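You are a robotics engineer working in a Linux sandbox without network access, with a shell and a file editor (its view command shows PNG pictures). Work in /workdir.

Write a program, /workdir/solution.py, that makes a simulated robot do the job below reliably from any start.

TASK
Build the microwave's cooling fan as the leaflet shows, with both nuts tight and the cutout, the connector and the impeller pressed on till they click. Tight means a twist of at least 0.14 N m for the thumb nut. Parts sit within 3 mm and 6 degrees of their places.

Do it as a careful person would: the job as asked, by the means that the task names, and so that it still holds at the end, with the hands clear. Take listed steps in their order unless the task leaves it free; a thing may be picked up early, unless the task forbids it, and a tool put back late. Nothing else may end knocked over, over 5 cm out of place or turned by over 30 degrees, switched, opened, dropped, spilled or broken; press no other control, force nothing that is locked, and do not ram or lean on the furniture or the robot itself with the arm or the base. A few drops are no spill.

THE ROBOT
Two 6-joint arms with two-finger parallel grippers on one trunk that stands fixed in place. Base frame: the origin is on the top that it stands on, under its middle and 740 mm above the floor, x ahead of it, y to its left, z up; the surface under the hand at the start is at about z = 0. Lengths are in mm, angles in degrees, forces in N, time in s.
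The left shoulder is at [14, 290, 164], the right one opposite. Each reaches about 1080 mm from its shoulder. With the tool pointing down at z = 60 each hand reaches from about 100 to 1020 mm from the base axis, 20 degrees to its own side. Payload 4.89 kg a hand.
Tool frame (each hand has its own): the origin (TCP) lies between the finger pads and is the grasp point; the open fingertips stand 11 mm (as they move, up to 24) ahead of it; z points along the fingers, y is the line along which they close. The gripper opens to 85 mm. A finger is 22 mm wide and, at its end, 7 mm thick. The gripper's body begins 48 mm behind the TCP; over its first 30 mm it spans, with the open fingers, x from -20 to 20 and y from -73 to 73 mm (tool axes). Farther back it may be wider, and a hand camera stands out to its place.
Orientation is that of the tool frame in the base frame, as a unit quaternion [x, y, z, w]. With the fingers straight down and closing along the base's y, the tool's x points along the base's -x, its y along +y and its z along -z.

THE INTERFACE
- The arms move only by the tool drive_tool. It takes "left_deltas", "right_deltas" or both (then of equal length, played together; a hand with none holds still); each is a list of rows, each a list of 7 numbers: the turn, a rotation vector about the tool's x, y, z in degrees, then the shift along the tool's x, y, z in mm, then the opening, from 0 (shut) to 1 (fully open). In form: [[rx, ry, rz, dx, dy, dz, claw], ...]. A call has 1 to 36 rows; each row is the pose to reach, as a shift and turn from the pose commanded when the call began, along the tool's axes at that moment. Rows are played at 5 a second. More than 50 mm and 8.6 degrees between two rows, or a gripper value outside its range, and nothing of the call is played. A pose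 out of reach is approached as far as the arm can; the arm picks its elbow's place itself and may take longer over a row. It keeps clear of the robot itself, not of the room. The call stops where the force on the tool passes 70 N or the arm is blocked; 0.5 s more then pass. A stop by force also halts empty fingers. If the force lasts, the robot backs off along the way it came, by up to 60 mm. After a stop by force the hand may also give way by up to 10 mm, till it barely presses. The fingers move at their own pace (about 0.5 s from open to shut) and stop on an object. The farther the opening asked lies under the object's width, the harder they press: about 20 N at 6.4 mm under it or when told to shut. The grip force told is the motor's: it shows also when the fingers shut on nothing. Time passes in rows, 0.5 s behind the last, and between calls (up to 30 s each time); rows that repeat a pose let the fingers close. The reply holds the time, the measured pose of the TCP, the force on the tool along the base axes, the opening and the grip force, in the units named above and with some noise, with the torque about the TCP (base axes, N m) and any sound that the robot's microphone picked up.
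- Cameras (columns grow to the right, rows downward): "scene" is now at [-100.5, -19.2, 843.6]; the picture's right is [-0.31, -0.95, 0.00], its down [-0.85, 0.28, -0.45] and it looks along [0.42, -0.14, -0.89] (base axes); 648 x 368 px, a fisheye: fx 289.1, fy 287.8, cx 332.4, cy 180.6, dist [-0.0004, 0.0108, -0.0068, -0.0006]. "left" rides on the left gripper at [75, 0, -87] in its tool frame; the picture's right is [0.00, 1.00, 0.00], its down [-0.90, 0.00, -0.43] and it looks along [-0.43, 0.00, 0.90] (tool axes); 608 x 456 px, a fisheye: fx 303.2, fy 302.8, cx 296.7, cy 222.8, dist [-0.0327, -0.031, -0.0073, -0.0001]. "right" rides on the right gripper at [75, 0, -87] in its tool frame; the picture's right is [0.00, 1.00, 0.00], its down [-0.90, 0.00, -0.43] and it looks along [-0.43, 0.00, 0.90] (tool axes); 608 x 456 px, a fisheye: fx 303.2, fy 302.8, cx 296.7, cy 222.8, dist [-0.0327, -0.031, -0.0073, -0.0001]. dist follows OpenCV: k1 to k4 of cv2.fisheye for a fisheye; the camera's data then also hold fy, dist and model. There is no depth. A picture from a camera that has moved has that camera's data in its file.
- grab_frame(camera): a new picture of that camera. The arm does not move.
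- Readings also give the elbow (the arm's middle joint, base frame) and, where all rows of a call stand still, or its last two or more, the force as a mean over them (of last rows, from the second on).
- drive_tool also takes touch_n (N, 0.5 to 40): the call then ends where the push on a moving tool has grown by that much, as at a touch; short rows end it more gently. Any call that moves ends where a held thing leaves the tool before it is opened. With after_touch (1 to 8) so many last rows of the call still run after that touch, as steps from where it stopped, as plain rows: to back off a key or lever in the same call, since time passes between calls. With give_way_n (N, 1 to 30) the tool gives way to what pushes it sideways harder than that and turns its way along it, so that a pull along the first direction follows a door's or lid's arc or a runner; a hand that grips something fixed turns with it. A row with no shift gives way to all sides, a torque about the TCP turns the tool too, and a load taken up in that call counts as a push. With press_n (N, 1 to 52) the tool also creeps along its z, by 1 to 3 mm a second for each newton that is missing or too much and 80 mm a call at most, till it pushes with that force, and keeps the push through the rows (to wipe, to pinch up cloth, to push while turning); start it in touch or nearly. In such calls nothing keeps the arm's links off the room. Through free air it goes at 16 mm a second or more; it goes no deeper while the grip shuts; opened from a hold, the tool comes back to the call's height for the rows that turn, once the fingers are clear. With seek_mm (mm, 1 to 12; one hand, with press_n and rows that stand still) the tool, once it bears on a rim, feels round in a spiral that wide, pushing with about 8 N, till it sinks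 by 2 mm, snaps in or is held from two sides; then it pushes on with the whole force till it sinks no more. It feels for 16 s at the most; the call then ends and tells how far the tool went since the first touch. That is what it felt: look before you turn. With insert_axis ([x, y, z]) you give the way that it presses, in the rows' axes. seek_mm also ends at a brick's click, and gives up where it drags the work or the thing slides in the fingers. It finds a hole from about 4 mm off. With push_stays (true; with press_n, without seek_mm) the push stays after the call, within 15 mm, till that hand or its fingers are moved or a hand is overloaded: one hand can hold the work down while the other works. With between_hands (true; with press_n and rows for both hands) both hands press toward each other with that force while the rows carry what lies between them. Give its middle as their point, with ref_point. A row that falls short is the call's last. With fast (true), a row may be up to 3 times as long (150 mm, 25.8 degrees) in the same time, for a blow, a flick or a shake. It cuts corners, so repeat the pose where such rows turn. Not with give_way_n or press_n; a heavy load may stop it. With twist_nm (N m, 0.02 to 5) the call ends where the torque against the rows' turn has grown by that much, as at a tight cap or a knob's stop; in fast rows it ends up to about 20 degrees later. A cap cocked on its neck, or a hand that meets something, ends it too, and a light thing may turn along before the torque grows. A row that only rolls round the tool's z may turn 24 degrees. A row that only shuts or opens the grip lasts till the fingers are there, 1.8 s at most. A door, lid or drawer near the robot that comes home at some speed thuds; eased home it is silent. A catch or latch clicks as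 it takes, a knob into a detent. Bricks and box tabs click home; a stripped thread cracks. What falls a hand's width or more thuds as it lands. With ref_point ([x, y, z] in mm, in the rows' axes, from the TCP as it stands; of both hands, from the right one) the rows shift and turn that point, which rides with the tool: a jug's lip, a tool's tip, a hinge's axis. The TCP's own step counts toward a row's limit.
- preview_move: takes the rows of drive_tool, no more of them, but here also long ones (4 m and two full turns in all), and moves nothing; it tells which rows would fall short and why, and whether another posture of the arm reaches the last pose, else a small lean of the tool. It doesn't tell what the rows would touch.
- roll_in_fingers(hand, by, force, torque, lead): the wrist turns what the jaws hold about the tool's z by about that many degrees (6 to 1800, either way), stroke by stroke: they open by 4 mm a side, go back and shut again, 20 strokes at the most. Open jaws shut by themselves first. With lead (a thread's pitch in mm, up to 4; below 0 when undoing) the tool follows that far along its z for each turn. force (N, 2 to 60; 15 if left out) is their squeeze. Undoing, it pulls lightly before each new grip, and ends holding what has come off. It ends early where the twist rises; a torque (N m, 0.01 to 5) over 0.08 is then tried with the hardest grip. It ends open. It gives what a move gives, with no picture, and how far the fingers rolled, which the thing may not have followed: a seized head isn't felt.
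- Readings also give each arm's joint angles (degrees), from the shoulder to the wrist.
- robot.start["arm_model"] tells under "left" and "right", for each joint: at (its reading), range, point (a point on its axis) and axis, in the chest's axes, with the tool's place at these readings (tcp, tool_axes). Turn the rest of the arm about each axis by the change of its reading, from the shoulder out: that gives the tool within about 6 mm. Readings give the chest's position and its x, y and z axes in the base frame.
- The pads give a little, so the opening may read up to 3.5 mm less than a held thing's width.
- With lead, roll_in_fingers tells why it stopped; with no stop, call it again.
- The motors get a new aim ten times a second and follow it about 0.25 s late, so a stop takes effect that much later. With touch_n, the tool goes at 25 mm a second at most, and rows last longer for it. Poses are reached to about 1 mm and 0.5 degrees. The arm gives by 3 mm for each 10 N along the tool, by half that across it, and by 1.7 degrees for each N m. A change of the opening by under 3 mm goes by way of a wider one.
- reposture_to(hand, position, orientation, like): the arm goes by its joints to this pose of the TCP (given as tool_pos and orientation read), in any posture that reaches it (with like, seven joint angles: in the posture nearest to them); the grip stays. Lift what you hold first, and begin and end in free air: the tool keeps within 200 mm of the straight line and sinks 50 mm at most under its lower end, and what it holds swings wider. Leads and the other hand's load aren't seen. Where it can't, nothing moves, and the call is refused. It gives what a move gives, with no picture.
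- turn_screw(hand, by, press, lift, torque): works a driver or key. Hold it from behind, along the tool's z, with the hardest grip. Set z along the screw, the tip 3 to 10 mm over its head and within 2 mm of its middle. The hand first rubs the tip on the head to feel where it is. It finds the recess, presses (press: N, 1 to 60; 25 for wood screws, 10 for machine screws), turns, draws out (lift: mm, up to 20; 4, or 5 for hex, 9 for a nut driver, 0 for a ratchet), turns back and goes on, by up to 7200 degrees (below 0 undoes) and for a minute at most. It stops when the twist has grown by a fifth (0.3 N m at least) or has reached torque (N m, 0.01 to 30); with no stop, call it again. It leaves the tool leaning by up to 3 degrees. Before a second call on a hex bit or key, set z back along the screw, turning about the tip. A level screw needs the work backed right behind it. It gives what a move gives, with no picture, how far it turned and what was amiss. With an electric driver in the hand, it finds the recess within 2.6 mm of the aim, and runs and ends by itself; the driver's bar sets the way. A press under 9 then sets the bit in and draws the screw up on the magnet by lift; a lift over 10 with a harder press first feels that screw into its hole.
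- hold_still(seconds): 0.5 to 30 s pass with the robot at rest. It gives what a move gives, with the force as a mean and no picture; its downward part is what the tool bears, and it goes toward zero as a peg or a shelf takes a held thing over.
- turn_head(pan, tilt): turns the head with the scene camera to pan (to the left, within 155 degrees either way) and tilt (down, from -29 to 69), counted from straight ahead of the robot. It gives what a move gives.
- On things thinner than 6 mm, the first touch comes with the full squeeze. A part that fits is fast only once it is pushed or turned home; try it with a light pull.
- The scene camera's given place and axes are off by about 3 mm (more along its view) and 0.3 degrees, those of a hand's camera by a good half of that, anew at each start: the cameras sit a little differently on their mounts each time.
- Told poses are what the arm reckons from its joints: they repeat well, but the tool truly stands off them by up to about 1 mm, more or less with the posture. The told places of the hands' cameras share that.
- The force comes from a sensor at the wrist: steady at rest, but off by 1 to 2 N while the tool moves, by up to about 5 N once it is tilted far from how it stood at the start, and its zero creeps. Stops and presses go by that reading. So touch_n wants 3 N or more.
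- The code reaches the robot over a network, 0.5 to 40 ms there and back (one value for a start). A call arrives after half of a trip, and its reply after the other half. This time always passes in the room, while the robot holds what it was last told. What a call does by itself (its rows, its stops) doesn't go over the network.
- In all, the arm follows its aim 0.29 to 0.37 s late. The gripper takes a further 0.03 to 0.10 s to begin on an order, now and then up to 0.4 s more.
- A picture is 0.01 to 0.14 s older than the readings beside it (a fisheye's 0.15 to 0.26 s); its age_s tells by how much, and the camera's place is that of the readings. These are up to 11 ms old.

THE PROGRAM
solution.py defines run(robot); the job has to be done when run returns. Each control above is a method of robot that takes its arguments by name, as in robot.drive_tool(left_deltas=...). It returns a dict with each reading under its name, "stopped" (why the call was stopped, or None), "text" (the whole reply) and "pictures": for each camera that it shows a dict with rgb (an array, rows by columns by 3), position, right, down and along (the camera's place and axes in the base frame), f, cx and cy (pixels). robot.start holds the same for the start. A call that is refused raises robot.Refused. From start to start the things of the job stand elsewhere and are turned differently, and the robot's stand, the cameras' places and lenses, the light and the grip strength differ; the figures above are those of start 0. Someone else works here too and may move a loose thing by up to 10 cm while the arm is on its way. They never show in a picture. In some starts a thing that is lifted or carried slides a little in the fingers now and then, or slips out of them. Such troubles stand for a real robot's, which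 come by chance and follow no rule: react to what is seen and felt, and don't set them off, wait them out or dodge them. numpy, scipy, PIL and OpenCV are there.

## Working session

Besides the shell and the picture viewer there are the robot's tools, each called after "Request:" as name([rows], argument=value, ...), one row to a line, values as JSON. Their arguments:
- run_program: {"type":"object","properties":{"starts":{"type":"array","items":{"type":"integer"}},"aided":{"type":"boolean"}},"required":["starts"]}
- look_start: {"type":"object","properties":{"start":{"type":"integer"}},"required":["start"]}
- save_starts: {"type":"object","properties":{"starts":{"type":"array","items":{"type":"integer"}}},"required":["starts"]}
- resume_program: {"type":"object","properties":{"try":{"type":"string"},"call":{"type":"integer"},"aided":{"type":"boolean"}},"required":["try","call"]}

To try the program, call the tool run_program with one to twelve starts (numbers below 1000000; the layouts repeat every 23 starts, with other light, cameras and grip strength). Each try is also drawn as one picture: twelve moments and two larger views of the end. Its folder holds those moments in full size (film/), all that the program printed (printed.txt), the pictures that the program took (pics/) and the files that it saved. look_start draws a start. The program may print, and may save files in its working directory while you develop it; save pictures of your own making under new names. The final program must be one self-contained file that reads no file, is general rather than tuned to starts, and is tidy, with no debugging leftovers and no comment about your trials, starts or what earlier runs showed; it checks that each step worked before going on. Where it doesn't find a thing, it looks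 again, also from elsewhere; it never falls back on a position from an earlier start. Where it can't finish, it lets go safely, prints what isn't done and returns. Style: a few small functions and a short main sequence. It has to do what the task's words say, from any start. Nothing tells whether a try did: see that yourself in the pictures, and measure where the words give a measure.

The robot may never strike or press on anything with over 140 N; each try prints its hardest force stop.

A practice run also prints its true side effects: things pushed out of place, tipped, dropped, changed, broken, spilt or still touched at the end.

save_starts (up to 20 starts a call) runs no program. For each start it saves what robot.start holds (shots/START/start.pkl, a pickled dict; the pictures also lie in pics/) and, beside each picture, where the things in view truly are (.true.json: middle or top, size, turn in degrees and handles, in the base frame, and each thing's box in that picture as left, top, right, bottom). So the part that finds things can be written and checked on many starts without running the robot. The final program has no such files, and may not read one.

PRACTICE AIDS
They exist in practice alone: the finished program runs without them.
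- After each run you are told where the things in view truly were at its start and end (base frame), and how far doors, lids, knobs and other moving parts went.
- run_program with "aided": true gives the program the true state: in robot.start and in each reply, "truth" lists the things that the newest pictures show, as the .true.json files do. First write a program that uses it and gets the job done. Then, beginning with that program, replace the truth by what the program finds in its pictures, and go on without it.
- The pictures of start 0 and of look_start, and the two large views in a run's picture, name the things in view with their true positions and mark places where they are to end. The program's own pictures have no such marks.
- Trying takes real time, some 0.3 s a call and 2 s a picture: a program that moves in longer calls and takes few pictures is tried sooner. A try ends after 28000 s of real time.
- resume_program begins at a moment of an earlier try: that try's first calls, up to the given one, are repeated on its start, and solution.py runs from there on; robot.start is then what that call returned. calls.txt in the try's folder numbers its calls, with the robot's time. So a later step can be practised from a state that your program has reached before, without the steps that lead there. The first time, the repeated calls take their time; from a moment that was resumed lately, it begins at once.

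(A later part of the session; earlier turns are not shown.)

Request:
run_program(starts=[3])

```text
start 3: the program ran to its end; ended at 141 s after 105 calls; force stops 0; side effects: fan spacer2 is still touched; picture: runs/008_start3/film.png
truly, at the start (base frame, mm): stator middle [306.0, 209.0, 19.0], turned 137.0 degrees; rotor middle [419.0, 119.0, 48.0], turned 169.0 degrees; bearing bridge middle [113.0, 284.0, 4.0], turned 85.0 degrees; bearing bridge middle [182.0, 244.0, 4.0], turned 127.0 degrees; bronze bush middle [534.0, 268.0, 6.0], turned -70.0 degrees; nylon spacer middle [146.0, 5.0, 6.0], turned -89.0 degrees; nylon spacer middle [406.0, -20.0, 6.0], turned 9.0 degrees; nylon spacer middle [207.0, 63.0, 6.0], turned -19.0 degrees; nylon spacer middle [406.0, 237.0, 6.0], turned -143.0 degrees; fan shroud middle [190.0, -587.0, 52.0], turned 83.0 degrees; thumb nut middle [273.0, -269.0, 8.0], turned 63.0 degrees; thermal cutout middle [139.0, -302.0, 9.0], turned -1.0 degrees; motor connector middle [415.0, -162.0, 9.0], turned -102.0 degrees; impeller middle [441.0, -449.0, 20.0], turned 10.0 degrees; motor rest middle [392.0, 102.0, 13.0], turned -88.0 degrees; leaflet middle [609.0, -116.0, 133.0], turned -90.0 degrees
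truly, at the end (base frame, mm): stator middle [306.0, 209.0, 19.0], turned 137.0 degrees; rotor middle [419.0, 119.0, 48.0], turned 169.0 degrees; bearing bridge middle [113.0, 284.0, 4.0], turned 85.0 degrees; bronze bush middle [77.0, 47.0, 6.0], turned -138.0 degrees; bearing bridge middle [182.0, 244.0, 4.0], turned 127.0 degrees; nylon spacer middle [146.0, 5.0, 6.0], turned -89.0 degrees; nylon spacer middle [406.0, -20.0, 6.0], turned 9.0 degrees; nylon spacer middle [295.0, -90.0, 94.0], turned -21.0 degrees; fan shroud middle [190.0, -587.0, 52.0], turned 83.0 degrees; thumb nut middle [273.0, -269.0, 8.0], turned 63.0 degrees; motor connector middle [415.0, -162.0, 9.0], turned -102.0 degrees; impeller middle [441.0, -449.0, 20.0], turned 10.0 degrees; motor lead middle [416.0, -216.0, 7.0]; motor rest middle [392.0, 102.0, 13.0], turned -88.0 degrees; leaflet middle [609.0, -116.0, 133.0], turned -90.0 degrees; peg stand middle [325.0, -395.0, 11.0], turned -90.0 degrees
 84.88] [ 0.05 30.21 70.38] yaw -89.9 lean [ 0.28 -0.19] F [-0.1 -0.2  0.3] open 11.2
-1 0 [-1.32  0.13 85.58] [-0.83 30.33 71.58] yaw -90.4 lean [-0.13  0.05] F [ 0.   0.  -0.2] open 11.2
   [58] stopped in row 5 (left hand): touch
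-1.5 0 [-1.43 -0.17 84.88] [-0.73 29.73 81.08] yaw -89.9 lean [-0.13  0.05] F [0.6 0.3 0.7] open 11.2
   [62] stopped in row 6 (left hand): touch
-2 0 [-1.87  0.35 84.98] [-0.87 30.55 80.28] yaw -90.2 lean [ 0.19 -0.11] F [ 0.7  0.4 -0.9] open 11.2
0 0.5 [-0.05 -0.04 85.48] [ 0.04 30.15 71.58] yaw -89.7 lean [ 0.03 -0.11] F [-0.7  0.1  0.7] open 11.2
0 1 [ 0.13  0.08 85.17] [ 0.22 30.17 70.97] yaw -90.0 lean [ 0.19 -0.27] F [-0.7 -0.1 -0.3] open 11.2
0 1.5 [-0.1   1.73 85.58] [ 0.29 31.03 71.28] yaw -90.1 lean [0.36 0.05] F [-0.5 -0.3 -0.4] open 11.2
   [78] stopped in row 5 (left hand): touch
0 -0.5 [ 0.54 -0.1  84.78] [ 0.34 29.79 80.88] yaw -89.5 lean [0.03 0.38] F [-0.8  0.   0.2] open 11.2
   [82] stopped in row 5 (left hand): touch
0 -1 [-0.2  -0.94 84.67] [-0.44 29.29 81.28] yaw -90.0 lean [-0.37 -0.03] F [-0.4  0.6  0.3] open 11.2
   [86] stopped in row 4 (left hand): touch
0 -1.5 [-0.45 -1.21 85.18] [ 0.15 29.49 80.98] yaw -90.0 lean [0.03 0.38] F [-0.7  0.7  0.2] open 11.2
   [90] stopped in row 5 (left hand): touch
0 -2 [-0.5  -2.26 85.17] [-0.71 27.64 82.08] yaw -90.1 lean [ 0.11 -0.35] F [-0.2  0.6  0.9] open 11.2
held [ 0.63  0.89 27.37] yaw -0.1 lean [ 0.1  -0.07] 0.59 change [-0.12  0.55  0.  ] [0.   0.01 0.03]
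   [95] stopped in row 5 (left hand): touch
2 0 [ 1.83 29.88 81.38] yaw -89.7 lean [ 0.11 -0.02] F [-1.1 -0.4  0.1] open 11.2
   [96] the left tool went since the first touch: [-0.9, 0.4, -61.7] / stopped in row 2 (left hand): it sank and bears again, or is held from two sides; the commanded pose is now the measured one
[ 0.7  30.5  19.58] yaw -89.7 lean [0.11 0.3 ] F [-0.4  0.3  0.6] open 11.2 126.8
held [ 0.38  0.95 27.36] yaw -0.1 lean [ 0.08 -0.08] 0.54 change [-0.26  0.06 -0.01] [-0.02 -0.01  0.02]
   [101] stopped in row 4 (left hand): touch
0 3 [ 0.19 32.87 82.29] yaw -89.8 lean [0.13 0.3 ] F [-0.4 -0.2  0.7] open 11.2
   [102] the left tool went since the first touch: [0.6, -2.1, -62.4] / stopped in row 2 (left hand): it sank and bears again, or is held from two sides; the commanded pose is now the measured one
[ 0.62 30.56 19.68] yaw -90.2 lean [ 0.05 -0.27] F [-0.4  0.4  0.6] open 11.2 139.1
held [ 0.57  0.93 27.36] yaw -0.1 lean [ 0.06 -0.09] 0.56 change [ 0.2  -0.02  0.01] [-0.02 -0.01 -0.01]
```

```bash
cd /workdir; ls; wc -l src/* dev.py t1.py; cat mk.sh
```

```text
__pycache__
base0.py
cv.py
dev.py
eng0.py
m1.pkl
m1.py
m1b.pkl
m2.py
mk.sh
pics
runs
shots
solution.py
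src
start0
t1.py
tab.py
v
   50 src/a_geom.py
  193 src/b_edges.py
   22 src/c_parts.py
   99 src/e_hand.py
   26 dev.py
   47 t1.py
  437 total
#!/bin/bash
cd /workdir; cat src/[a-y]_*.py "$@" > solution.py; python3 -m py_compile solution.py
```

```bash
cd /workdir; cat src/a_geom.py src/b_edges.py
```

```text
"""Builds the microwave's cooling fan with two arms, guided by the hand cameras and by touch."""
import cv2
import numpy as np
from scipy import ndimage
from scipy.spatial.transform import Rotation

# ---------------------------------------------------------------- poses (4 x 4 matrices, mm and degrees)


def pose(at=(0, 0, 0), yaw=0.0, turn=None):
    """The pose at a point, turned about z by yaw, or by the rotation vector turn."""
    T = np.eye(4)
    T[:3, :3] = Rotation.from_rotvec((0, 0, yaw) if turn is None else turn, degrees=True).as_matrix()
    T[:3, 3] = at
    return T


DOWN = pose(turn=(0, 180, 0))
inv = np.linalg.inv
norm = np.linalg.norm


def apply(T, points):
    return np.asarray(points, float) @ T[:3, :3].T + T[:3, 3]


def shifted(T, x=0.0, y=0.0, z=0.0):
    return pose((x, y, z)) @ T


def turn_of(T):
    return Rotation.from_matrix(T[:3, :3]).as_rotvec(degrees=True)


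def yaw_of(T):
    return np.degrees(np.arctan2(-T[0, 1], T[1, 1]))


def tilt_of(T):
    return np.degrees(np.arccos(np.clip(T[2, 2], -1, 1)))


def wrap(angle, period=360):
    return (angle + period / 2) % period - period / 2


def unit(angle):
    return np.stack([np.cos(np.radians(angle)), np.sin(np.radians(angle)), 0 * np.asarray(angle)], -1)


# ---------------------------------------------------------------- shapes and their fit to pictures


class Shape:
    """A thing made of upright tubes (x, y, inner radius, outer radius, z0, z1), boxes
    (x0, x1, y0, y1, z0, z1) and further lines, with points along its edges."""

    def __init__(self, tubes=(), boxes=(), lines=(), step=1.5):
        self.tubes, self.boxes, self.step = tubes, boxes, step
        lines = list(lines)
        for x, y, inner, outer, z0, z1 in tubes:
            lines += [circle(x, y, outer, z0), circle(x, y, outer, z1)] + [circle(x, y, inner, z1)] * bool(inner)
        for x0, x1, y0, y1, z0, z1 in boxes:
            lines += [oblong(x0, x1, y0, y1, z) for z in (z0, z1)]
            lines += [[(x, y, z0), (x, y, z1)] for x in (x0, x1) for y in (y0, y1)]
        self.points, self.tangents = self.sample(lines)
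        self.size = norm(np.ptp(self.points, axis=0))

    def sample(self, lines):
        points, tangents = [np.zeros((0, 3))], [np.zeros((0, 3))]
        for line in map(np.array, lines):
            run = np.r_[0, np.cumsum(norm(np.diff(line, axis=0), axis=1))]
            count = max(int(run[-1] / self.step + 0.37), 1)
            at = (np.arange(count) + 0.5) * run[-1] / count
            a, b = (np.stack([np.interp(at + d, run, c) for c in line.T], 1) for d in (-0.05, 0.05))
            points.append((a + b) / 2)
            tangents.append((b - a) * 10)
        return np.vstack(points), np.vstack(tangents)

    def holds(self, points, margin=-0.25):
        """Which points lie within the shape, grown by the margin."""
        x, y, z = np.moveaxis(points, -1, 0)
        hit = np.zeros(x.shape, bool)
        for cx, cy, inner, outer, z0, z1 in self.tubes:
            r = np.hypot(x - cx, y - cy)
            hit |= (r < outer + margin) & (r > inner - margin - (inner == 0)) & (z > z0 - margin) & (z < z1 + margin)
        for x0, x1, y0, y1, z0, z1 in self.boxes:
            hit |= ((x > x0 - margin) & (x < x1 + margin) & (y > y0 - margin) & (y < y1 + margin)
                    & (z > z0 - margin) & (z < z1 + margin))
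        return hit

    def hides(self, points, eye):
        """Which points the shape hides from the eye."""
        way = eye - points
        way /= norm(way, axis=1, keepdims=True)
        return self.holds(points[:, None] + way[:, None] * (np.linspace(0, 1, 48) ** 2 * self.size)[:, None]).any(1)

    def edges(self, eye):
        """Points and tangents of all edges, with the tubes' outlines as the eye sees them."""
        lines = []
        for x, y, _, r, z0, z1 in self.tubes:
            toward = np.degrees(np.arctan2(eye[1] - y, eye[0] - x))
            spread = np.degrees(np.arccos(min(r / (np.hypot(eye[0] - x, eye[1] - y) + 1e-6), 1)))
            lines += [[r * unit(toward + s) + (x, y, z) for z in (z0, z1)] for s in (spread, -spread)]
        points, tangents = self.sample(lines)
        return np.vstack([self.points, points]), np.vstack([self.tangents, tangents])


def circle(x, y, r, z, start=0, end=360):
    return r * unit(np.linspace(start, end, 73)) + (x, y, z)


def oblong(x0, x1, y0, y1, z):
    return [(x0, y0, z), (x1, y0, z), (x1, y1, z), (x0, y1, z), (x0, y0, z)]


def fingertip(opening):
    """How far the fingertips stand ahead of the tool's origin."""
    return np.sqrt(57.15 ** 2 - (opening / 2 - 4.9) ** 2) - 32.8


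def gripper_boxes(opening):
    """Boxes round the pads, the fingers, their links and the palm, in the tool frame."""
    y, tip = opening / 2, fingertip(opening)
    half = [(11, y, y + 7.5, tip - 38, tip), (11, y + 7, y + 14, tip - 45, tip - 18), (14, y, y + 32, tip - 58, tip - 33),
            (20, y / 2, y / 2 + 50, -62, tip - 50), (24, 0, 60, -80, -48)]
    return [(-x, x, *sorted((s * y0, s * y1)), z0, z1) for x, y0, y1, z0, z1 in half for s in (1, -1)]


def corners(box):
    return np.array([(x, y, z) for x in box[:2] for y in box[2:4] for z in box[4:]], float)


class View:
    """A fisheye picture with the camera's pose and a mask of the pixels that the gripper leaves free."""

    def __init__(self, picture, mount=np.eye(4), tool=None, opening=0):
        self.lens = {key: picture[key] for key in ("f", "fy", "cx", "cy", "dist")}
        self.image = cv2.GaussianBlur(picture["rgb"].astype(np.float32), (0, 0), 0.6)
        axes = Rotation.from_matrix(np.stack([picture[key] for key in ("right", "down", "along")], 1))
        self.told = pose(picture["position"], turn=axes.as_rotvec(degrees=True))
        self.camera = self.told @ mount
        self.free = np.zeros(self.image.shape[:2], np.uint8)
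        cv2.circle(self.free, (int(picture["cx"]), int(picture["cy"])), int(0.47 * self.free.shape[1]), 1, -1)
        self.free[:3] = self.free[-3:] = 0
        if tool is not None:
            self.free[-50:] = 0
            for box in gripper_boxes(opening):
                hull = cv2.convexHull(self.pixels(apply(tool, corners(box))).round().astype(np.int32))
                cv2.fillConvexPoly(self.free, hull, 0)

    def bend(self, angle):
        return np.polyval([*self.lens["dist"][::-1], 1], angle ** 2)

    def pixels(self, points):
        x, y, z = np.moveaxis(apply(inv(self.camera), points), -1, 0)
        r = np.hypot(x, y) + 1e-9
        angle = np.minimum(np.arctan2(r, z), 1.4)
        scale = angle * self.bend(angle) / r
        lens = self.lens
        return np.stack([lens["cx"] + lens["f"] * scale * x, lens["cy"] + lens["fy"] * scale * y], -1)

    def rays(self, pixels):
        lens = self.lens
        xy = (np.asarray(pixels, float) - (lens["cx"], lens["cy"])) / (lens["f"], lens["fy"])
        angle = r = norm(xy, axis=-1, keepdims=True) + 1e-9
        for _ in range(10):
            angle = r / self.bend(np.minimum(angle, 1.2))
        return np.concatenate([xy * np.sin(angle) / r, np.cos(angle)], -1) @ self.camera[:3, :3].T

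    def sees(self, pixels):
        return read(self.free, pixels, cv2.INTER_NEAREST) > 0


def read(image, pixels, how=cv2.INTER_LINEAR):
    """The image's values at a list or a table of pixels."""
    table = pixels.astype(np.float32).reshape(len(pixels), -1, 2)
    return cv2.remap(image, table, None, how).reshape(pixels.shape[:-1] + image.shape[2:])


def seek_edges(image, pixels, normals, reach):
    """For each pixel: how far along its normal the likeliest edge lies, and how clear that is (0 to 1)."""
    steps = np.arange(-reach - 1, reach + 1.01, 0.5)
    across = pixels[:, None] + steps[:, None] * normals[:, None]
    along = normals[:, None, ::-1] * (1, -1)
    profile = sum(read(image, across + d * along, cv2.INTER_CUBIC) for d in (-1, 0, 1)) / 3
    slope = norm(profile[:, 2:] - profile[:, :-2], axis=2)
    before, here, after, steps = slope[:, :-2], slope[:, 1:-1], slope[:, 2:], steps[2:-2]
    merit = ((here >= before) & (here > after)) * np.sqrt(here) * np.exp(-(steps / reach) ** 2)
    best = np.arange(len(pixels)), merit.argmax(1)
    a, b, c = before[best], here[best], after[best]
    found = merit[best] > 0
    offset = steps[best[1]] + 0.25 * (a - c) / np.minimum(a - 2 * b + c, -1e-6)
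    return found * offset, found * b ** 2 / (b ** 2 + 8 ** 2)


def edge_terms(shape, T, view, reach, covers):
    """Edge offsets in one view, their weights, and their slopes by a motion of the thing and of the camera."""
    eye = view.camera[:3, 3]
    points, tangents = shape.edges(apply(inv(T), eye))
    shown = view.sees(view.pixels(apply(T, points)))
    for cover, at in [(shape, T), *covers]:
        shown[shown] = ~cover.hides(apply(inv(at) @ T, points[shown]), apply(inv(at), eye))
    if shown.sum() < 3:
        return np.zeros(0), np.zeros(0), np.zeros((0, 12))
    points, tangents = apply(T, points[shown]), tangents[shown] @ T[:3, :3].T
    pixels = view.pixels(points)
    slopes = np.stack([view.pixels(points + 0.01 * axis) - pixels for axis in np.eye(3)], 2) / 0.01
    along = np.einsum("nij,nj->ni", slopes, tangents)
    normals = along[:, ::-1] * (1, -1) / (norm(along, axis=1, keepdims=True) + 1e-9)
    offsets, weights = seek_edges(view.image, pixels, normals, reach)
    pull = np.einsum("ni,nij->nj", normals, slopes)

    def by_motion(frame):
        local = pull @ frame[:3, :3]
        return np.hstack([local, np.radians(np.cross(apply(inv(frame), points), local))])

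    return offsets, weights, np.hstack([by_motion(T), -by_motion(view.camera)])


def fit(shape, T, views, spread, reaches=(6, 4, 3, 2, 1.5, 1.5), covers=(), pivot=np.eye(4)):
    """Moves the pose T till the shape's edges lie on those in the views; returns it with the share of edges met.
    The spread tells how far it may shift and turn in the frame T @ pivot. With six figures more, the views'
    cameras are corrected on their mount too."""
    stiffness = 1 / np.r_[spread, np.zeros(12 - len(spread))].clip(1e-4) ** 2
    total, lever = np.zeros(12), np.eye(12)
    back = inv(pivot)[:3, :3]
    lever[:3, :3] = lever[3:6, 3:6] = back.T
    lever[:3, 3:6] = np.radians(np.cross(pivot[:3, 3], back).T)
    for reach in reaches:
        offsets, weights, slopes = map(np.concatenate, zip(*(edge_terms(shape, T, v, reach, covers) for v in views)))
        slopes, step = slopes @ lever, np.zeros(12)
        for _ in range(4):
            trust = weights / (1 + ((offsets - slopes @ step) / (0.3 * reach)) ** 2) ** 2
            step = np.linalg.solve(slopes.T @ (slopes * trust[:, None]) + np.diag(stiffness),
                                   slopes.T @ (trust * offsets) - stiffness * total)
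        total += step
        T = T @ pivot @ pose(step[:3], turn=step[3:6]) @ inv(pivot)
        for view in views if len(spread) > 6 else ():
            view.camera = view.camera @ pose(step[6:9], turn=step[9:])
    return T, np.sum(weights * (abs(offsets) < 1)) / max(len(offsets), 20)
```

```bash
cd /workdir; cat src/c_parts.py src/e_hand.py; cat dev.py t1.py
```

```text
# ---------------------------------------------------------------- the fan's parts, each with its origin under its axis

PLATE_OUTLINE = np.vstack([circle(x, y, 8, 18.8, a, a + 90) for x, y, a in
                           ((58, 62, 0), (-70, 62, 90), (-70, -62, 180), (58, -62, 270))] + [[(66, 62, 18.8)]])
BASE = Shape(boxes=[(-87, 75, -85, 85, 0, 16), (34.5, 48.5, -16, 16, 18.8, 29.7)], lines=[PLATE_OUTLINE], step=3)
BRIDGE = Shape([(0, 0, 7.3, 12.5, 0, 8), (0, 30, 2.8, 8, 4, 8), (0, -30, 2.8, 8, 4, 8)],
               [(-7, 7, 10, 26.5, 4, 8), (-7, 7, -26.5, -10, 4, 8)])
BUSH = Shape([(0, 0, 2.6, 7, 0, 12)], step=1)
SPACER = Shape([(0, 0, 2.7, 6, 0, 12)], step=1)
STATOR = Shape(boxes=[(-22, 50, -38, 38, 0, 16), (25.3, 56.3, 22.4, 25, -8.5, 23.7), (25.3, 56.3, -25, -22.4, -8.5, 23.7),
                      (27, 54, -22.6, 22.6, -6, 23.7), (29.7, 52.5, 2.5, 20.5, 23.7, 28), (29.7, 52.5, -20.5, -2.5, 23.7, 28)],
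               lines=[circle(0, 0, 15.7, 16), circle(0, 30, 2.85, 16), circle(0, -30, 2.85, 16),
                      oblong(31.8, 50.4, 4.6, 18.4, 28), oblong(31.8, 50.4, -18.4, -4.6, 28)], step=2)
ROTOR = Shape([(0, 0, 0, 2.5, 0, 76), (0, 0, 0, 14.4, 17, 33.2), (0, 0, 0, 7.3, 33.2, 43)])
NUT = Shape([(0, 0, 2.6, 10, 4, 15)], step=1)
CUTOUT = Shape(boxes=[(-9, 9, -6.5, 6.5, 0, 17)], step=1)
CONNECTOR = Shape(boxes=[(-9, 9, -6.5, 6.5, 0, 17), (8.9, 16.2, -2, 2, 12, 16)], step=1)
IMPELLER = Shape([(0, 0, 0, 13, 10, 40)])
LEGS = 66.6 * unit(np.array([180, 60, -60]))
SHROUD = Shape([(0, 0, 58.7, 61.5, 78, 104)] + [(x, y, 0, 6.5, 0, 104) for x, y, _ in LEGS], step=3)


# ---------------------------------------------------------------- the hands

OFFSET = 133.3  # how far the wrist stands to the side of the plane in which an arm folds
WRIST = (0, 0, -242)  # the wrist's centre in the tool frame


class Trouble(Exception):
    """A step did not work out."""


def line(A, B, step=42.0):
    """Poses from A to B along a straight line, no farther apart than a row may be."""
    shift, turn = B[:3, 3] - A[:3, 3], turn_of(inv(A) @ B)
    count = int(max(norm(shift) / step, norm(turn) / 7.5)) + 1
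    return [shifted(A @ pose(turn=turn * k / count), *(shift * k / count)) for k in range(1, count + 1)]


class Hand:
    """One arm with its gripper and its camera."""

    def __init__(self, robot, name):
        self.robot, self.name = robot, name
        self.side = 1 if name == "left" else -1
        self.foot = np.array(robot.start["arm_model"][name]["point"][0][:2])
        self.mount = np.eye(4)
        self.base = None
        self.note(robot.start)
        self.aim = self.opening

    def note(self, reply):
        self.reply = reply
        turn = Rotation.from_quat(reply[self.name + "_orientation"]).as_rotvec(degrees=True)
        self.tool = pose(reply[self.name + "_tool_pos"], turn=turn)
        self.opening = reply[self.name + "_opening"]
        self.force = np.array(reply[self.name + "_wrist_force"])
        return reply

    def rows(self, poses):
        deltas = [inv(self.tool) @ T for T in poses]
        claw = np.clip(self.aim / 85, 0, 1)
        return {self.name + "_deltas": [[*map(float, (*turn_of(D), *D[:3, 3], claw))] for D in deltas]}

    def drive(self, poses, opening=None, **options):
        """Plays the poses; tells whether the hand got through them all."""
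        self.aim = self.aim if opening is None else opening
        for k in range(0, len(poses), 36):
            reply = self.note(self.robot.drive_tool(**self.rows(poses[k:k + 36]), **options))
            if reply["stopped"] or "out of reach" in reply["text"]:
                return False
        return True

    def move(self, goal, opening=None, step=42.0, **options):
        return self.drive(line(self.tool, goal, step), opening, **options)

    def grip(self, opening, rows=3):
        self.drive([self.tool] * rows, opening)

    def can_reach(self, poses):
        picked = poses[::-1][::len(poses) // 36 + 1][::-1]
        return "every row is in reach" in self.robot.preview_move(**self.rows(picked))["text"]

    def look(self):
        self.drive([self.tool])
        picture = self.robot.grab_frame(camera=self.name)["pictures"][self.name]
        return View(picture, self.mount, self.tool, self.opening)

    def stance(self, T):
        """A tool pose as the arm's heading, the wrist's reach and height, its roll, and the tool's lean."""
        x, y, z = apply(T, WRIST) - (*self.foot, 0)
        reach = np.sqrt(max(x * x + y * y - OFFSET ** 2, 1))
        heading = np.degrees(np.arctan2(y, x) + self.side * np.arctan2(OFFSET, reach))
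        heading = wrap(heading - 30 * self.side) + 30 * self.side
        yaw = yaw_of(T)
        return np.array([heading, reach, z, wrap(yaw - heading), *turn_of(pose(yaw=-yaw) @ T @ DOWN)])

    def tool_at(self, stance):
        heading, reach, z, roll, *lean = stance
        wrist = (*self.foot, z) + reach * unit(heading) + OFFSET * unit(heading - 90 * self.side)
        return pose(wrist, heading + roll) @ pose(turn=lean) @ DOWN @ inv(pose(WRIST))

    def sweep(self, A, B):
        """Poses from A to B that swing round the arm's foot and keep the wrist off its stops."""
        a, b = self.stance(A), self.stance(B)
        fine = [self.tool_at(a + f * (b - a)) for f in np.linspace(0, 1, 9)]
        steps = [inv(P) @ Q for P, Q in zip(fine, fine[1:])]
        count = int(8 * max(max(norm(D[:3, 3]) / 44, norm(turn_of(D)) / 7.8) for D in steps)) + 1
        return [self.tool_at(a + k / count * (b - a)) for k in range(1, count + 1)]

    def route(self, goal, height):
        """Poses that rise to the height, swing over the goal and sink to it."""
        up, over = (shifted(T, z=max(height - T[2, 3], 0)) for T in (self.tool, goal))
        rise = line(self.tool, up) if up[2, 3] > self.tool[2, 3] + 1 else []
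        return rise + self.sweep(up, over) + line(over, goal)

    def travel(self, goal, height=190, opening=None):
        if not self.drive(self.route(goal, height), opening):
            raise Trouble(f"the {self.name} arm did not get through")


import pickle, os
np.set_printoptions(precision=2,suppress=True,linewidth=170)
def extra(rep): return ' / '.join(l for l in rep['text'].split('\n') if not l.startswith(('time','left_','right_','chest','head','left joints','right joints')))
def ps(T): return f"{T[:3,3]} yaw {yaw_of(T):.1f} lean {turn_of(pose(yaw=-yaw_of(T))@T@(DOWN if T[2,2]<0 else np.eye(4)))[:2]}"
class Spy:
    def __init__(s,r): s.r=r; s.start=r.start; s.Refused=r.Refused; s.n=0; s.truth=r.start.get('truth',[])
    def __getattr__(s,k):
        def f(**kw):
            rep=getattr(s.r,k)(**kw); s.n+=1
            if 'truth' in rep: s.truth=rep['truth']
            e=extra(rep) if k not in('grab_frame','preview_move') else ''
            if e: print(f'   [{s.n}]',e.replace("; the commanded pose now lies on the row's line, as far along as the tool got",'').replace('the force on the tool changed by as much as was asked','touch')[:420])
            return rep
        return f
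_k=[0]
def show(tag,shape,T,views,S=300,covers=()):
    ims=[]
    for v in views:
        eye=apply(inv(T),v.camera[:3,3]); P,_=shape.edges(eye); uv=v.pixels(apply(T,P[~shape.hides(P,eye)]))
        lo=uv.min(0); hi=uv.max(0); sz=(hi-lo).max()*1.2+24; lo=(lo+hi)/2-sz/2; k=S/sz
        M=np.array([[k,0,-lo[0]*k],[0,k,-lo[1]*k]])
        im=cv2.warpAffine(v.image.clip(0,255).astype(np.uint8),M,(S,S),flags=cv2.INTER_CUBIC)
        for p,ok in zip(uv,v.sees(uv)): cv2.circle(im,tuple(((p-lo)*k*8).astype(int).tolist()),5,(0,255,255) if ok else (255,0,255),-1,shift=3)
        im=im[::-1,::-1].copy(); cv2.putText(im,tag,(3,14),0,.45,(255,255,0)); ims.append(im)
    os.makedirs('fits',exist_ok=True); _k[0]+=1
    cv2.imwrite(f'fits/{_k[0]:03d}_{tag.split()[0]}.png',np.hstack(ims)[:,:,::-1])
def down(x,y,z,yaw): return pose((x,y,z),yaw)@DOWN
def calibrate(hand,guess):
    h=hand.stance(down(*guess[:2,3],130,0))[0]; views=[]
    for roll,z in ((-135,125),(-45,150),(45,125),(135,150)):
        hand.travel(down(*guess[:2,3],z,h+roll),120 if views else 190,85); views.append(hand.look())
    T,q=fit(BASE,guess,views,(9,9,.5,0,0,3),(12,8,6,4,3))
    T,q=fit(BASE,T,views,(3,3,.7,.1,.1,1,2,2,2,.25,.25,.25),(4,3,2,2,1.5,1.5))
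    hand.mount=inv(views[0].told)@views[0].camera; hand.base=T
    print('cal',hand.name,ps(T),'%.2f'%q,hand.mount[:3,3],turn_of(hand.mount)); show('base',BASE,T,views)
def park(hand):
    hand.travel(hand.tool_at([35*hand.side,560,640,0,0,0,0]),300)
def pick(hand,shape,T,grip,width,yaw,spread=(4,4,1,0,0,0),gap=14):
    G=lambda T: T@pose(grip,yaw)@DOWN@pose((0,0,-fingertip(width)))
    H=shifted(G(T),z=shape.points[:,2].max()-grip[2]+20); views=[]
    roll=hand.stance(H)[3]
    hand.travel(H@pose(yaw=70*np.sign(roll)),190,85); views.append(hand.look())
    hand.travel(H,0); views.append(hand.look())
    T,q=fit(shape,T,views,spread,(10,6,4,3,2,1.5,1.5)); print('seen',ps(T),'%.2f'%q); show('seen',shape,T,views)
    hand.move(shifted(G(T),z=15),min(85,width+gap)); hand.grip(hand.aim,2)
    hand.move(G(T),step=4,touch_n=6); hand.grip(0,5)
    held=inv(hand.tool)@T; print('grip',hand.opening,hand.reply[hand.name+'_grasp_force'],hand.force,ps(held@DOWN))
    hand.move(shifted(hand.tool,z=50),step=12)
    return held
def inhand(hand,shape,held,spread=(1,1,.2,.5,.5,2)):
    v=hand.look(); pivot=inv(held)@pose((0,0,fingertip(hand.opening)-4))
    T,q=fit(shape,hand.tool@held,[v],spread,pivot=pivot); show('held',shape,T,[v])
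    new=inv(hand.tool)@T; print('held',ps(new@DOWN),'%.2f'%q,'change',new[:3,3]-held[:3,3],turn_of(new@inv(held)))
    return new
def rel(hand,held): return ps(inv(hand.base)@hand.tool@held)+f' F {hand.force} open {hand.opening}'
def run(robot):
    robot=Spy(robot); L,R=Hand(robot,'left'),Hand(robot,'right')
    park(R); calibrate(L,pose((294,-121,0),0))
    h=L
    held=pick(h,SPACER,pose((207,63,0),-90),(0,0,3),12,0)
    stud=h.base@pose((0,30,0),-90)
    h.travel(stud@pose((0,0,92))@inv(held)); held=inhand(h,SPACER,held)
    for dx,dy in ((0,0),(.5,0),(1,0),(1.5,0),(2,0),(-.5,0),(-1,0),(-1.5,0),(-2,0),(0,.5),(0,1),(0,1.5),(0,-.5),(0,-1),(0,-1.5),(0,-2)):
        for k in range(2): h.move(shifted(stud,dx,dy,85)@inv(held))
        a=(inv(h.base)@h.tool@held)[:3,3]-(0,30,0)
        h.move(shifted(h.tool,z=-14),step=2,touch_n=5); print(dx,dy,a,rel(h,held))
        h.move(shifted(h.tool,z=88-(h.tool@held)[2,3]))
    held=inhand(h,SPACER,held)
    for dx,dy in ((2,0),(0,3)):
        h.move(shifted(stud,dx,dy,85)@inv(held))
        h.move(shifted(h.tool,z=-8),step=2,touch_n=4); print(dx,dy,rel(h,held))
        h.drive([h.tool]*2,press_n=8,seek_mm=4); print(rel(h,held), h.reply['time'])
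        h.move(shifted(h.tool,z=88-(h.tool@held)[2,3])); held=inhand(h,SPACER,held)
```

```bash
cd /workdir; cat cv.py tab.py; head -c 2500 shots/0/pics/000_scene.true.json 2>/dev/null || ls shots/0 shots/0/pics; ls runs runs/008_start3
```

```text
import numpy as np, cv2, json
def load(path):
    d=json.load(open(path.replace('.png','.json')))
    d={k:(np.array(v) if isinstance(v,list) else v) for k,v in d.items()}
    d['rgb']=cv2.imread(path)[:,:,::-1].copy()
    return d
def proj(c,P):
    P=np.asarray(P,float)-c['position']
    x,y,z=P@c['right'],P@c['down'],P@c['along']
    r=np.hypot(x,y)+1e-9; th=np.arctan2(r,z); k=c['dist']; t2=th*th
    td=th*(1+t2*(k[0]+t2*(k[1]+t2*(k[2]+t2*k[3]))))
    return np.stack([c['cx']+c['f']*td*x/r,c['cy']+c['fy']*td*y/r],-1)
def ray(c,uv):
    uv=np.asarray(uv,float)
    x=(uv[...,0]-c['cx'])/c['f']; y=(uv[...,1]-c['cy'])/c['fy']; td=np.hypot(x,y)+1e-9; th=td.copy(); k=c['dist']
    for _ in range(12):
        t2=th*th; th=td/(1+t2*(k[0]+t2*(k[1]+t2*(k[2]+t2*k[3]))))
    s=np.sin(th)/td
    return (x*s)[...,None]*c['right']+(y*s)[...,None]*c['down']+np.cos(th)[...,None]*c['along']
def onz(c,uv,z):
    d=ray(c,uv); return c['position']+d*((z-c['position'][2])/d[...,2])[...,None]
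def warp(c,o,u,v,w,h,res):
    a=(np.arange(int(w/res))*res-w/2); b=(np.arange(int(h/res))*res-h/2)
    P=np.array(o)+a[None,:,None]*np.array(u)+b[:,None,None]*np.array(v)
    uv=proj(c,P).astype(np.float32)
    return cv2.remap(c['rgb'],uv[...,0],uv[...,1],cv2.INTER_CUBIC)
def save(p,im): cv2.imwrite(p,np.ascontiguousarray(im[:,:,::-1]) if im.ndim==3 else im)
def grid(ims,n):
    h=max(i.shape[0] for i in ims); w=max(i.shape[1] for i in ims)
    W=np.zeros((h*((len(ims)+n-1)//n),w*n,3),np.uint8)
    for k,i in enumerate(ims): W[h*(k//n):h*(k//n)+i.shape[0],w*(k%n):w*(k%n)+i.shape[1]]=i
    return W
def ortho(c,x,y,z,w,s=600,yaw=0,step=10):
    a=np.radians(yaw); ex=np.array([np.cos(a),np.sin(a),0]); ey=np.array([-np.sin(a),np.cos(a),0])
    im=warp(c,[x,y,z],-ey,-ex,w,w,w/s).copy()
    if step:
        for k in range(-int(w/2/step),int(w/2/step)+1):
            q=int(round(s/2+k*step*s/w)); col=(255,255,0) if k else (255,0,0)
            for j in range(-int(w/2/step),int(w/2/step)+1):
                r=int(round(s/2+j*step*s/w))
                if 0<=q<im.shape[0] and 0<=r<im.shape[1]: cv2.circle(im,(q,r),1,col if j else (255,0,0),-1)
    return im
import json,glob,pickle
allr={}
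for s in range(23):
    th={}
    for c in ['scene','left','right']:
        d=json.load(open(f'shots/{s}/pics/000_{c}.true.json'))
        for t in d['things']:
            th[(t['name'],tuple(t['centre']))]=t
    allr[s]=th
names=sorted({k[0] for th in allr.values() for k in th})
for n in names:
    print('==',n)
    for s in range(23):
        print(s,' | '.join(f"{[int(x) for x in t['centre']]} y{t['yaw']:.0f} t{t['tilt']} z{[int(x) for x in t['foot_top_z']]}"+(str(t['size']) if n in('stator','impeller') else '') for k,t in allr[s].items() if k[0]==n and 'yaw' in t))
for s in range(23):
    d=pickle.load(open(f'shots/{s}/start.pkl','rb'))
    print(s,d['left_tool_pos'],d['right_tool_pos'],d['head pan, tilt'],d['chest position'], d['pictures']['left']['f'], d['pictures']['left']['rgb'].shape, d['pictures']['left']['dist'])
{"time_s": 0.0, "things": [{"name": "stator", "centre": [335.0, 60.0, 26.0], "size": [76.0, 79.0, 37.0], "yaw": -101.0, "tilt": 18, "foot_top_z": [-4.0, 55.0], "box": [257, 173, 281, 200]}, {"name": "rotor", "centre": [374.0, 297.0, 38.0], "size": [30.0, 30.0, 76.0], "yaw": 46.0, "tilt": 0, "foot_top_z": [0.0, 76.0], "box": [194, 188, 205, 200]}, {"name": "bearing bridge", "centre": [135.0, -17.0, 4.0], "size": [76.0, 25.0, 8.0], "yaw": 115.0, "tilt": 0, "foot_top_z": [0.0, 8.0], "box": [299, 230, 320, 249]}, {"name": "bronze bush", "centre": [250.0, 320.0, 6.0], "size": [14.0, 14.0, 12.0], "yaw": -70.0, "tilt": 0, "foot_top_z": [0.0, 12.0]}, {"name": "bearing bridge", "centre": [170.0, 198.0, 4.0], "size": [76.0, 25.0, 8.0], "yaw": 7.0, "tilt": 0, "foot_top_z": [0.0, 8.0], "box": [234, 236, 245, 259]}, {"name": "bronze bush", "centre": [188.0, 252.0, 6.0], "size": [14.0, 14.0, 12.0], "yaw": -122.0, "tilt": 0, "foot_top_z": [0.0, 12.0]}, {"name": "nylon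 spacer", "centre": [423.0, -122.0, 6.0], "size": [12.0, 12.0, 12.0], "yaw": 108.0, "tilt": 0, "foot_top_z": [0.0, 12.0]}, {"name": "nylon spacer", "centre": [454.0, -164.0, 6.0], "size": [12.0, 12.0, 12.0], "yaw": -110.0, "tilt": 0, "foot_top_z": [0.0, 12.0]}, {"name": "nylon spacer", "centre": [287.0, 343.0, 6.0], "size": [12.0, 12.0, 12.0], "yaw": 120.0, "tilt": 0, "foot_top_z": [0.0, 12.0]}, {"name": "nylon spacer", "centre": [401.0, -3.0, 6.0], "size": [12.0, 12.0, 12.0], "yaw": 42.0, "tilt": 0, "foot_top_z": [0.0, 12.0]}, {"name": "fan shroud", "centre": [281.0, -512.0, 52.0], "size": [129.0, 134.0, 104.0], "yaw": 162.0, "tilt": 0, "foot_top_z": [0.0, 104.0], "box": [415, 126, 455, 170]}, {"name": "thumb nut", "centre": [193.0, -261.0, 8.0], "size": [21.0, 20.0, 15.0], "yaw": 102.0, "tilt": 0, "foot_top_z": [0.0, 15.0]}, {"name": "thumb nut", "centre": [303.0, -208.0, 8.0], "size": [21.0, 20.0, 15.0], "yaw": -16.0, "tilt": 0, "foot_top_z": [0.0, 15.0]}, {"name": "thermal cutout", "centre": [408.0, -317.0, 9.0], "size": [13.0, 18.0, 18.0], "yaw": -118.0, "tilt": 0, "foot_top_z": [0.0, 18.0]}, {"name": "motor connector", "centre": [408.0, -42.0, 9.0], "size": [13.0, 18.0, 18.0], "yaw": -140.0, "tilt": 0, "foot_top_z": [0.0, 18.0]}, {"name": "impeller", "centre": [301.0, -343.0, 30.0], "size": [106.0, 110.0, 40.0], "yaw": -107.0, "tilt": 0, "foot_top_z": [10.0, 50.0], "box": [374, 147, 406, 177]}]}runs:
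003_start3
004_start3
005_start3
006_start14
007_start3
008_start3

runs/008_start3:
calls.txt
film
film.png
fits
pics
printed.txt
solution.py
```

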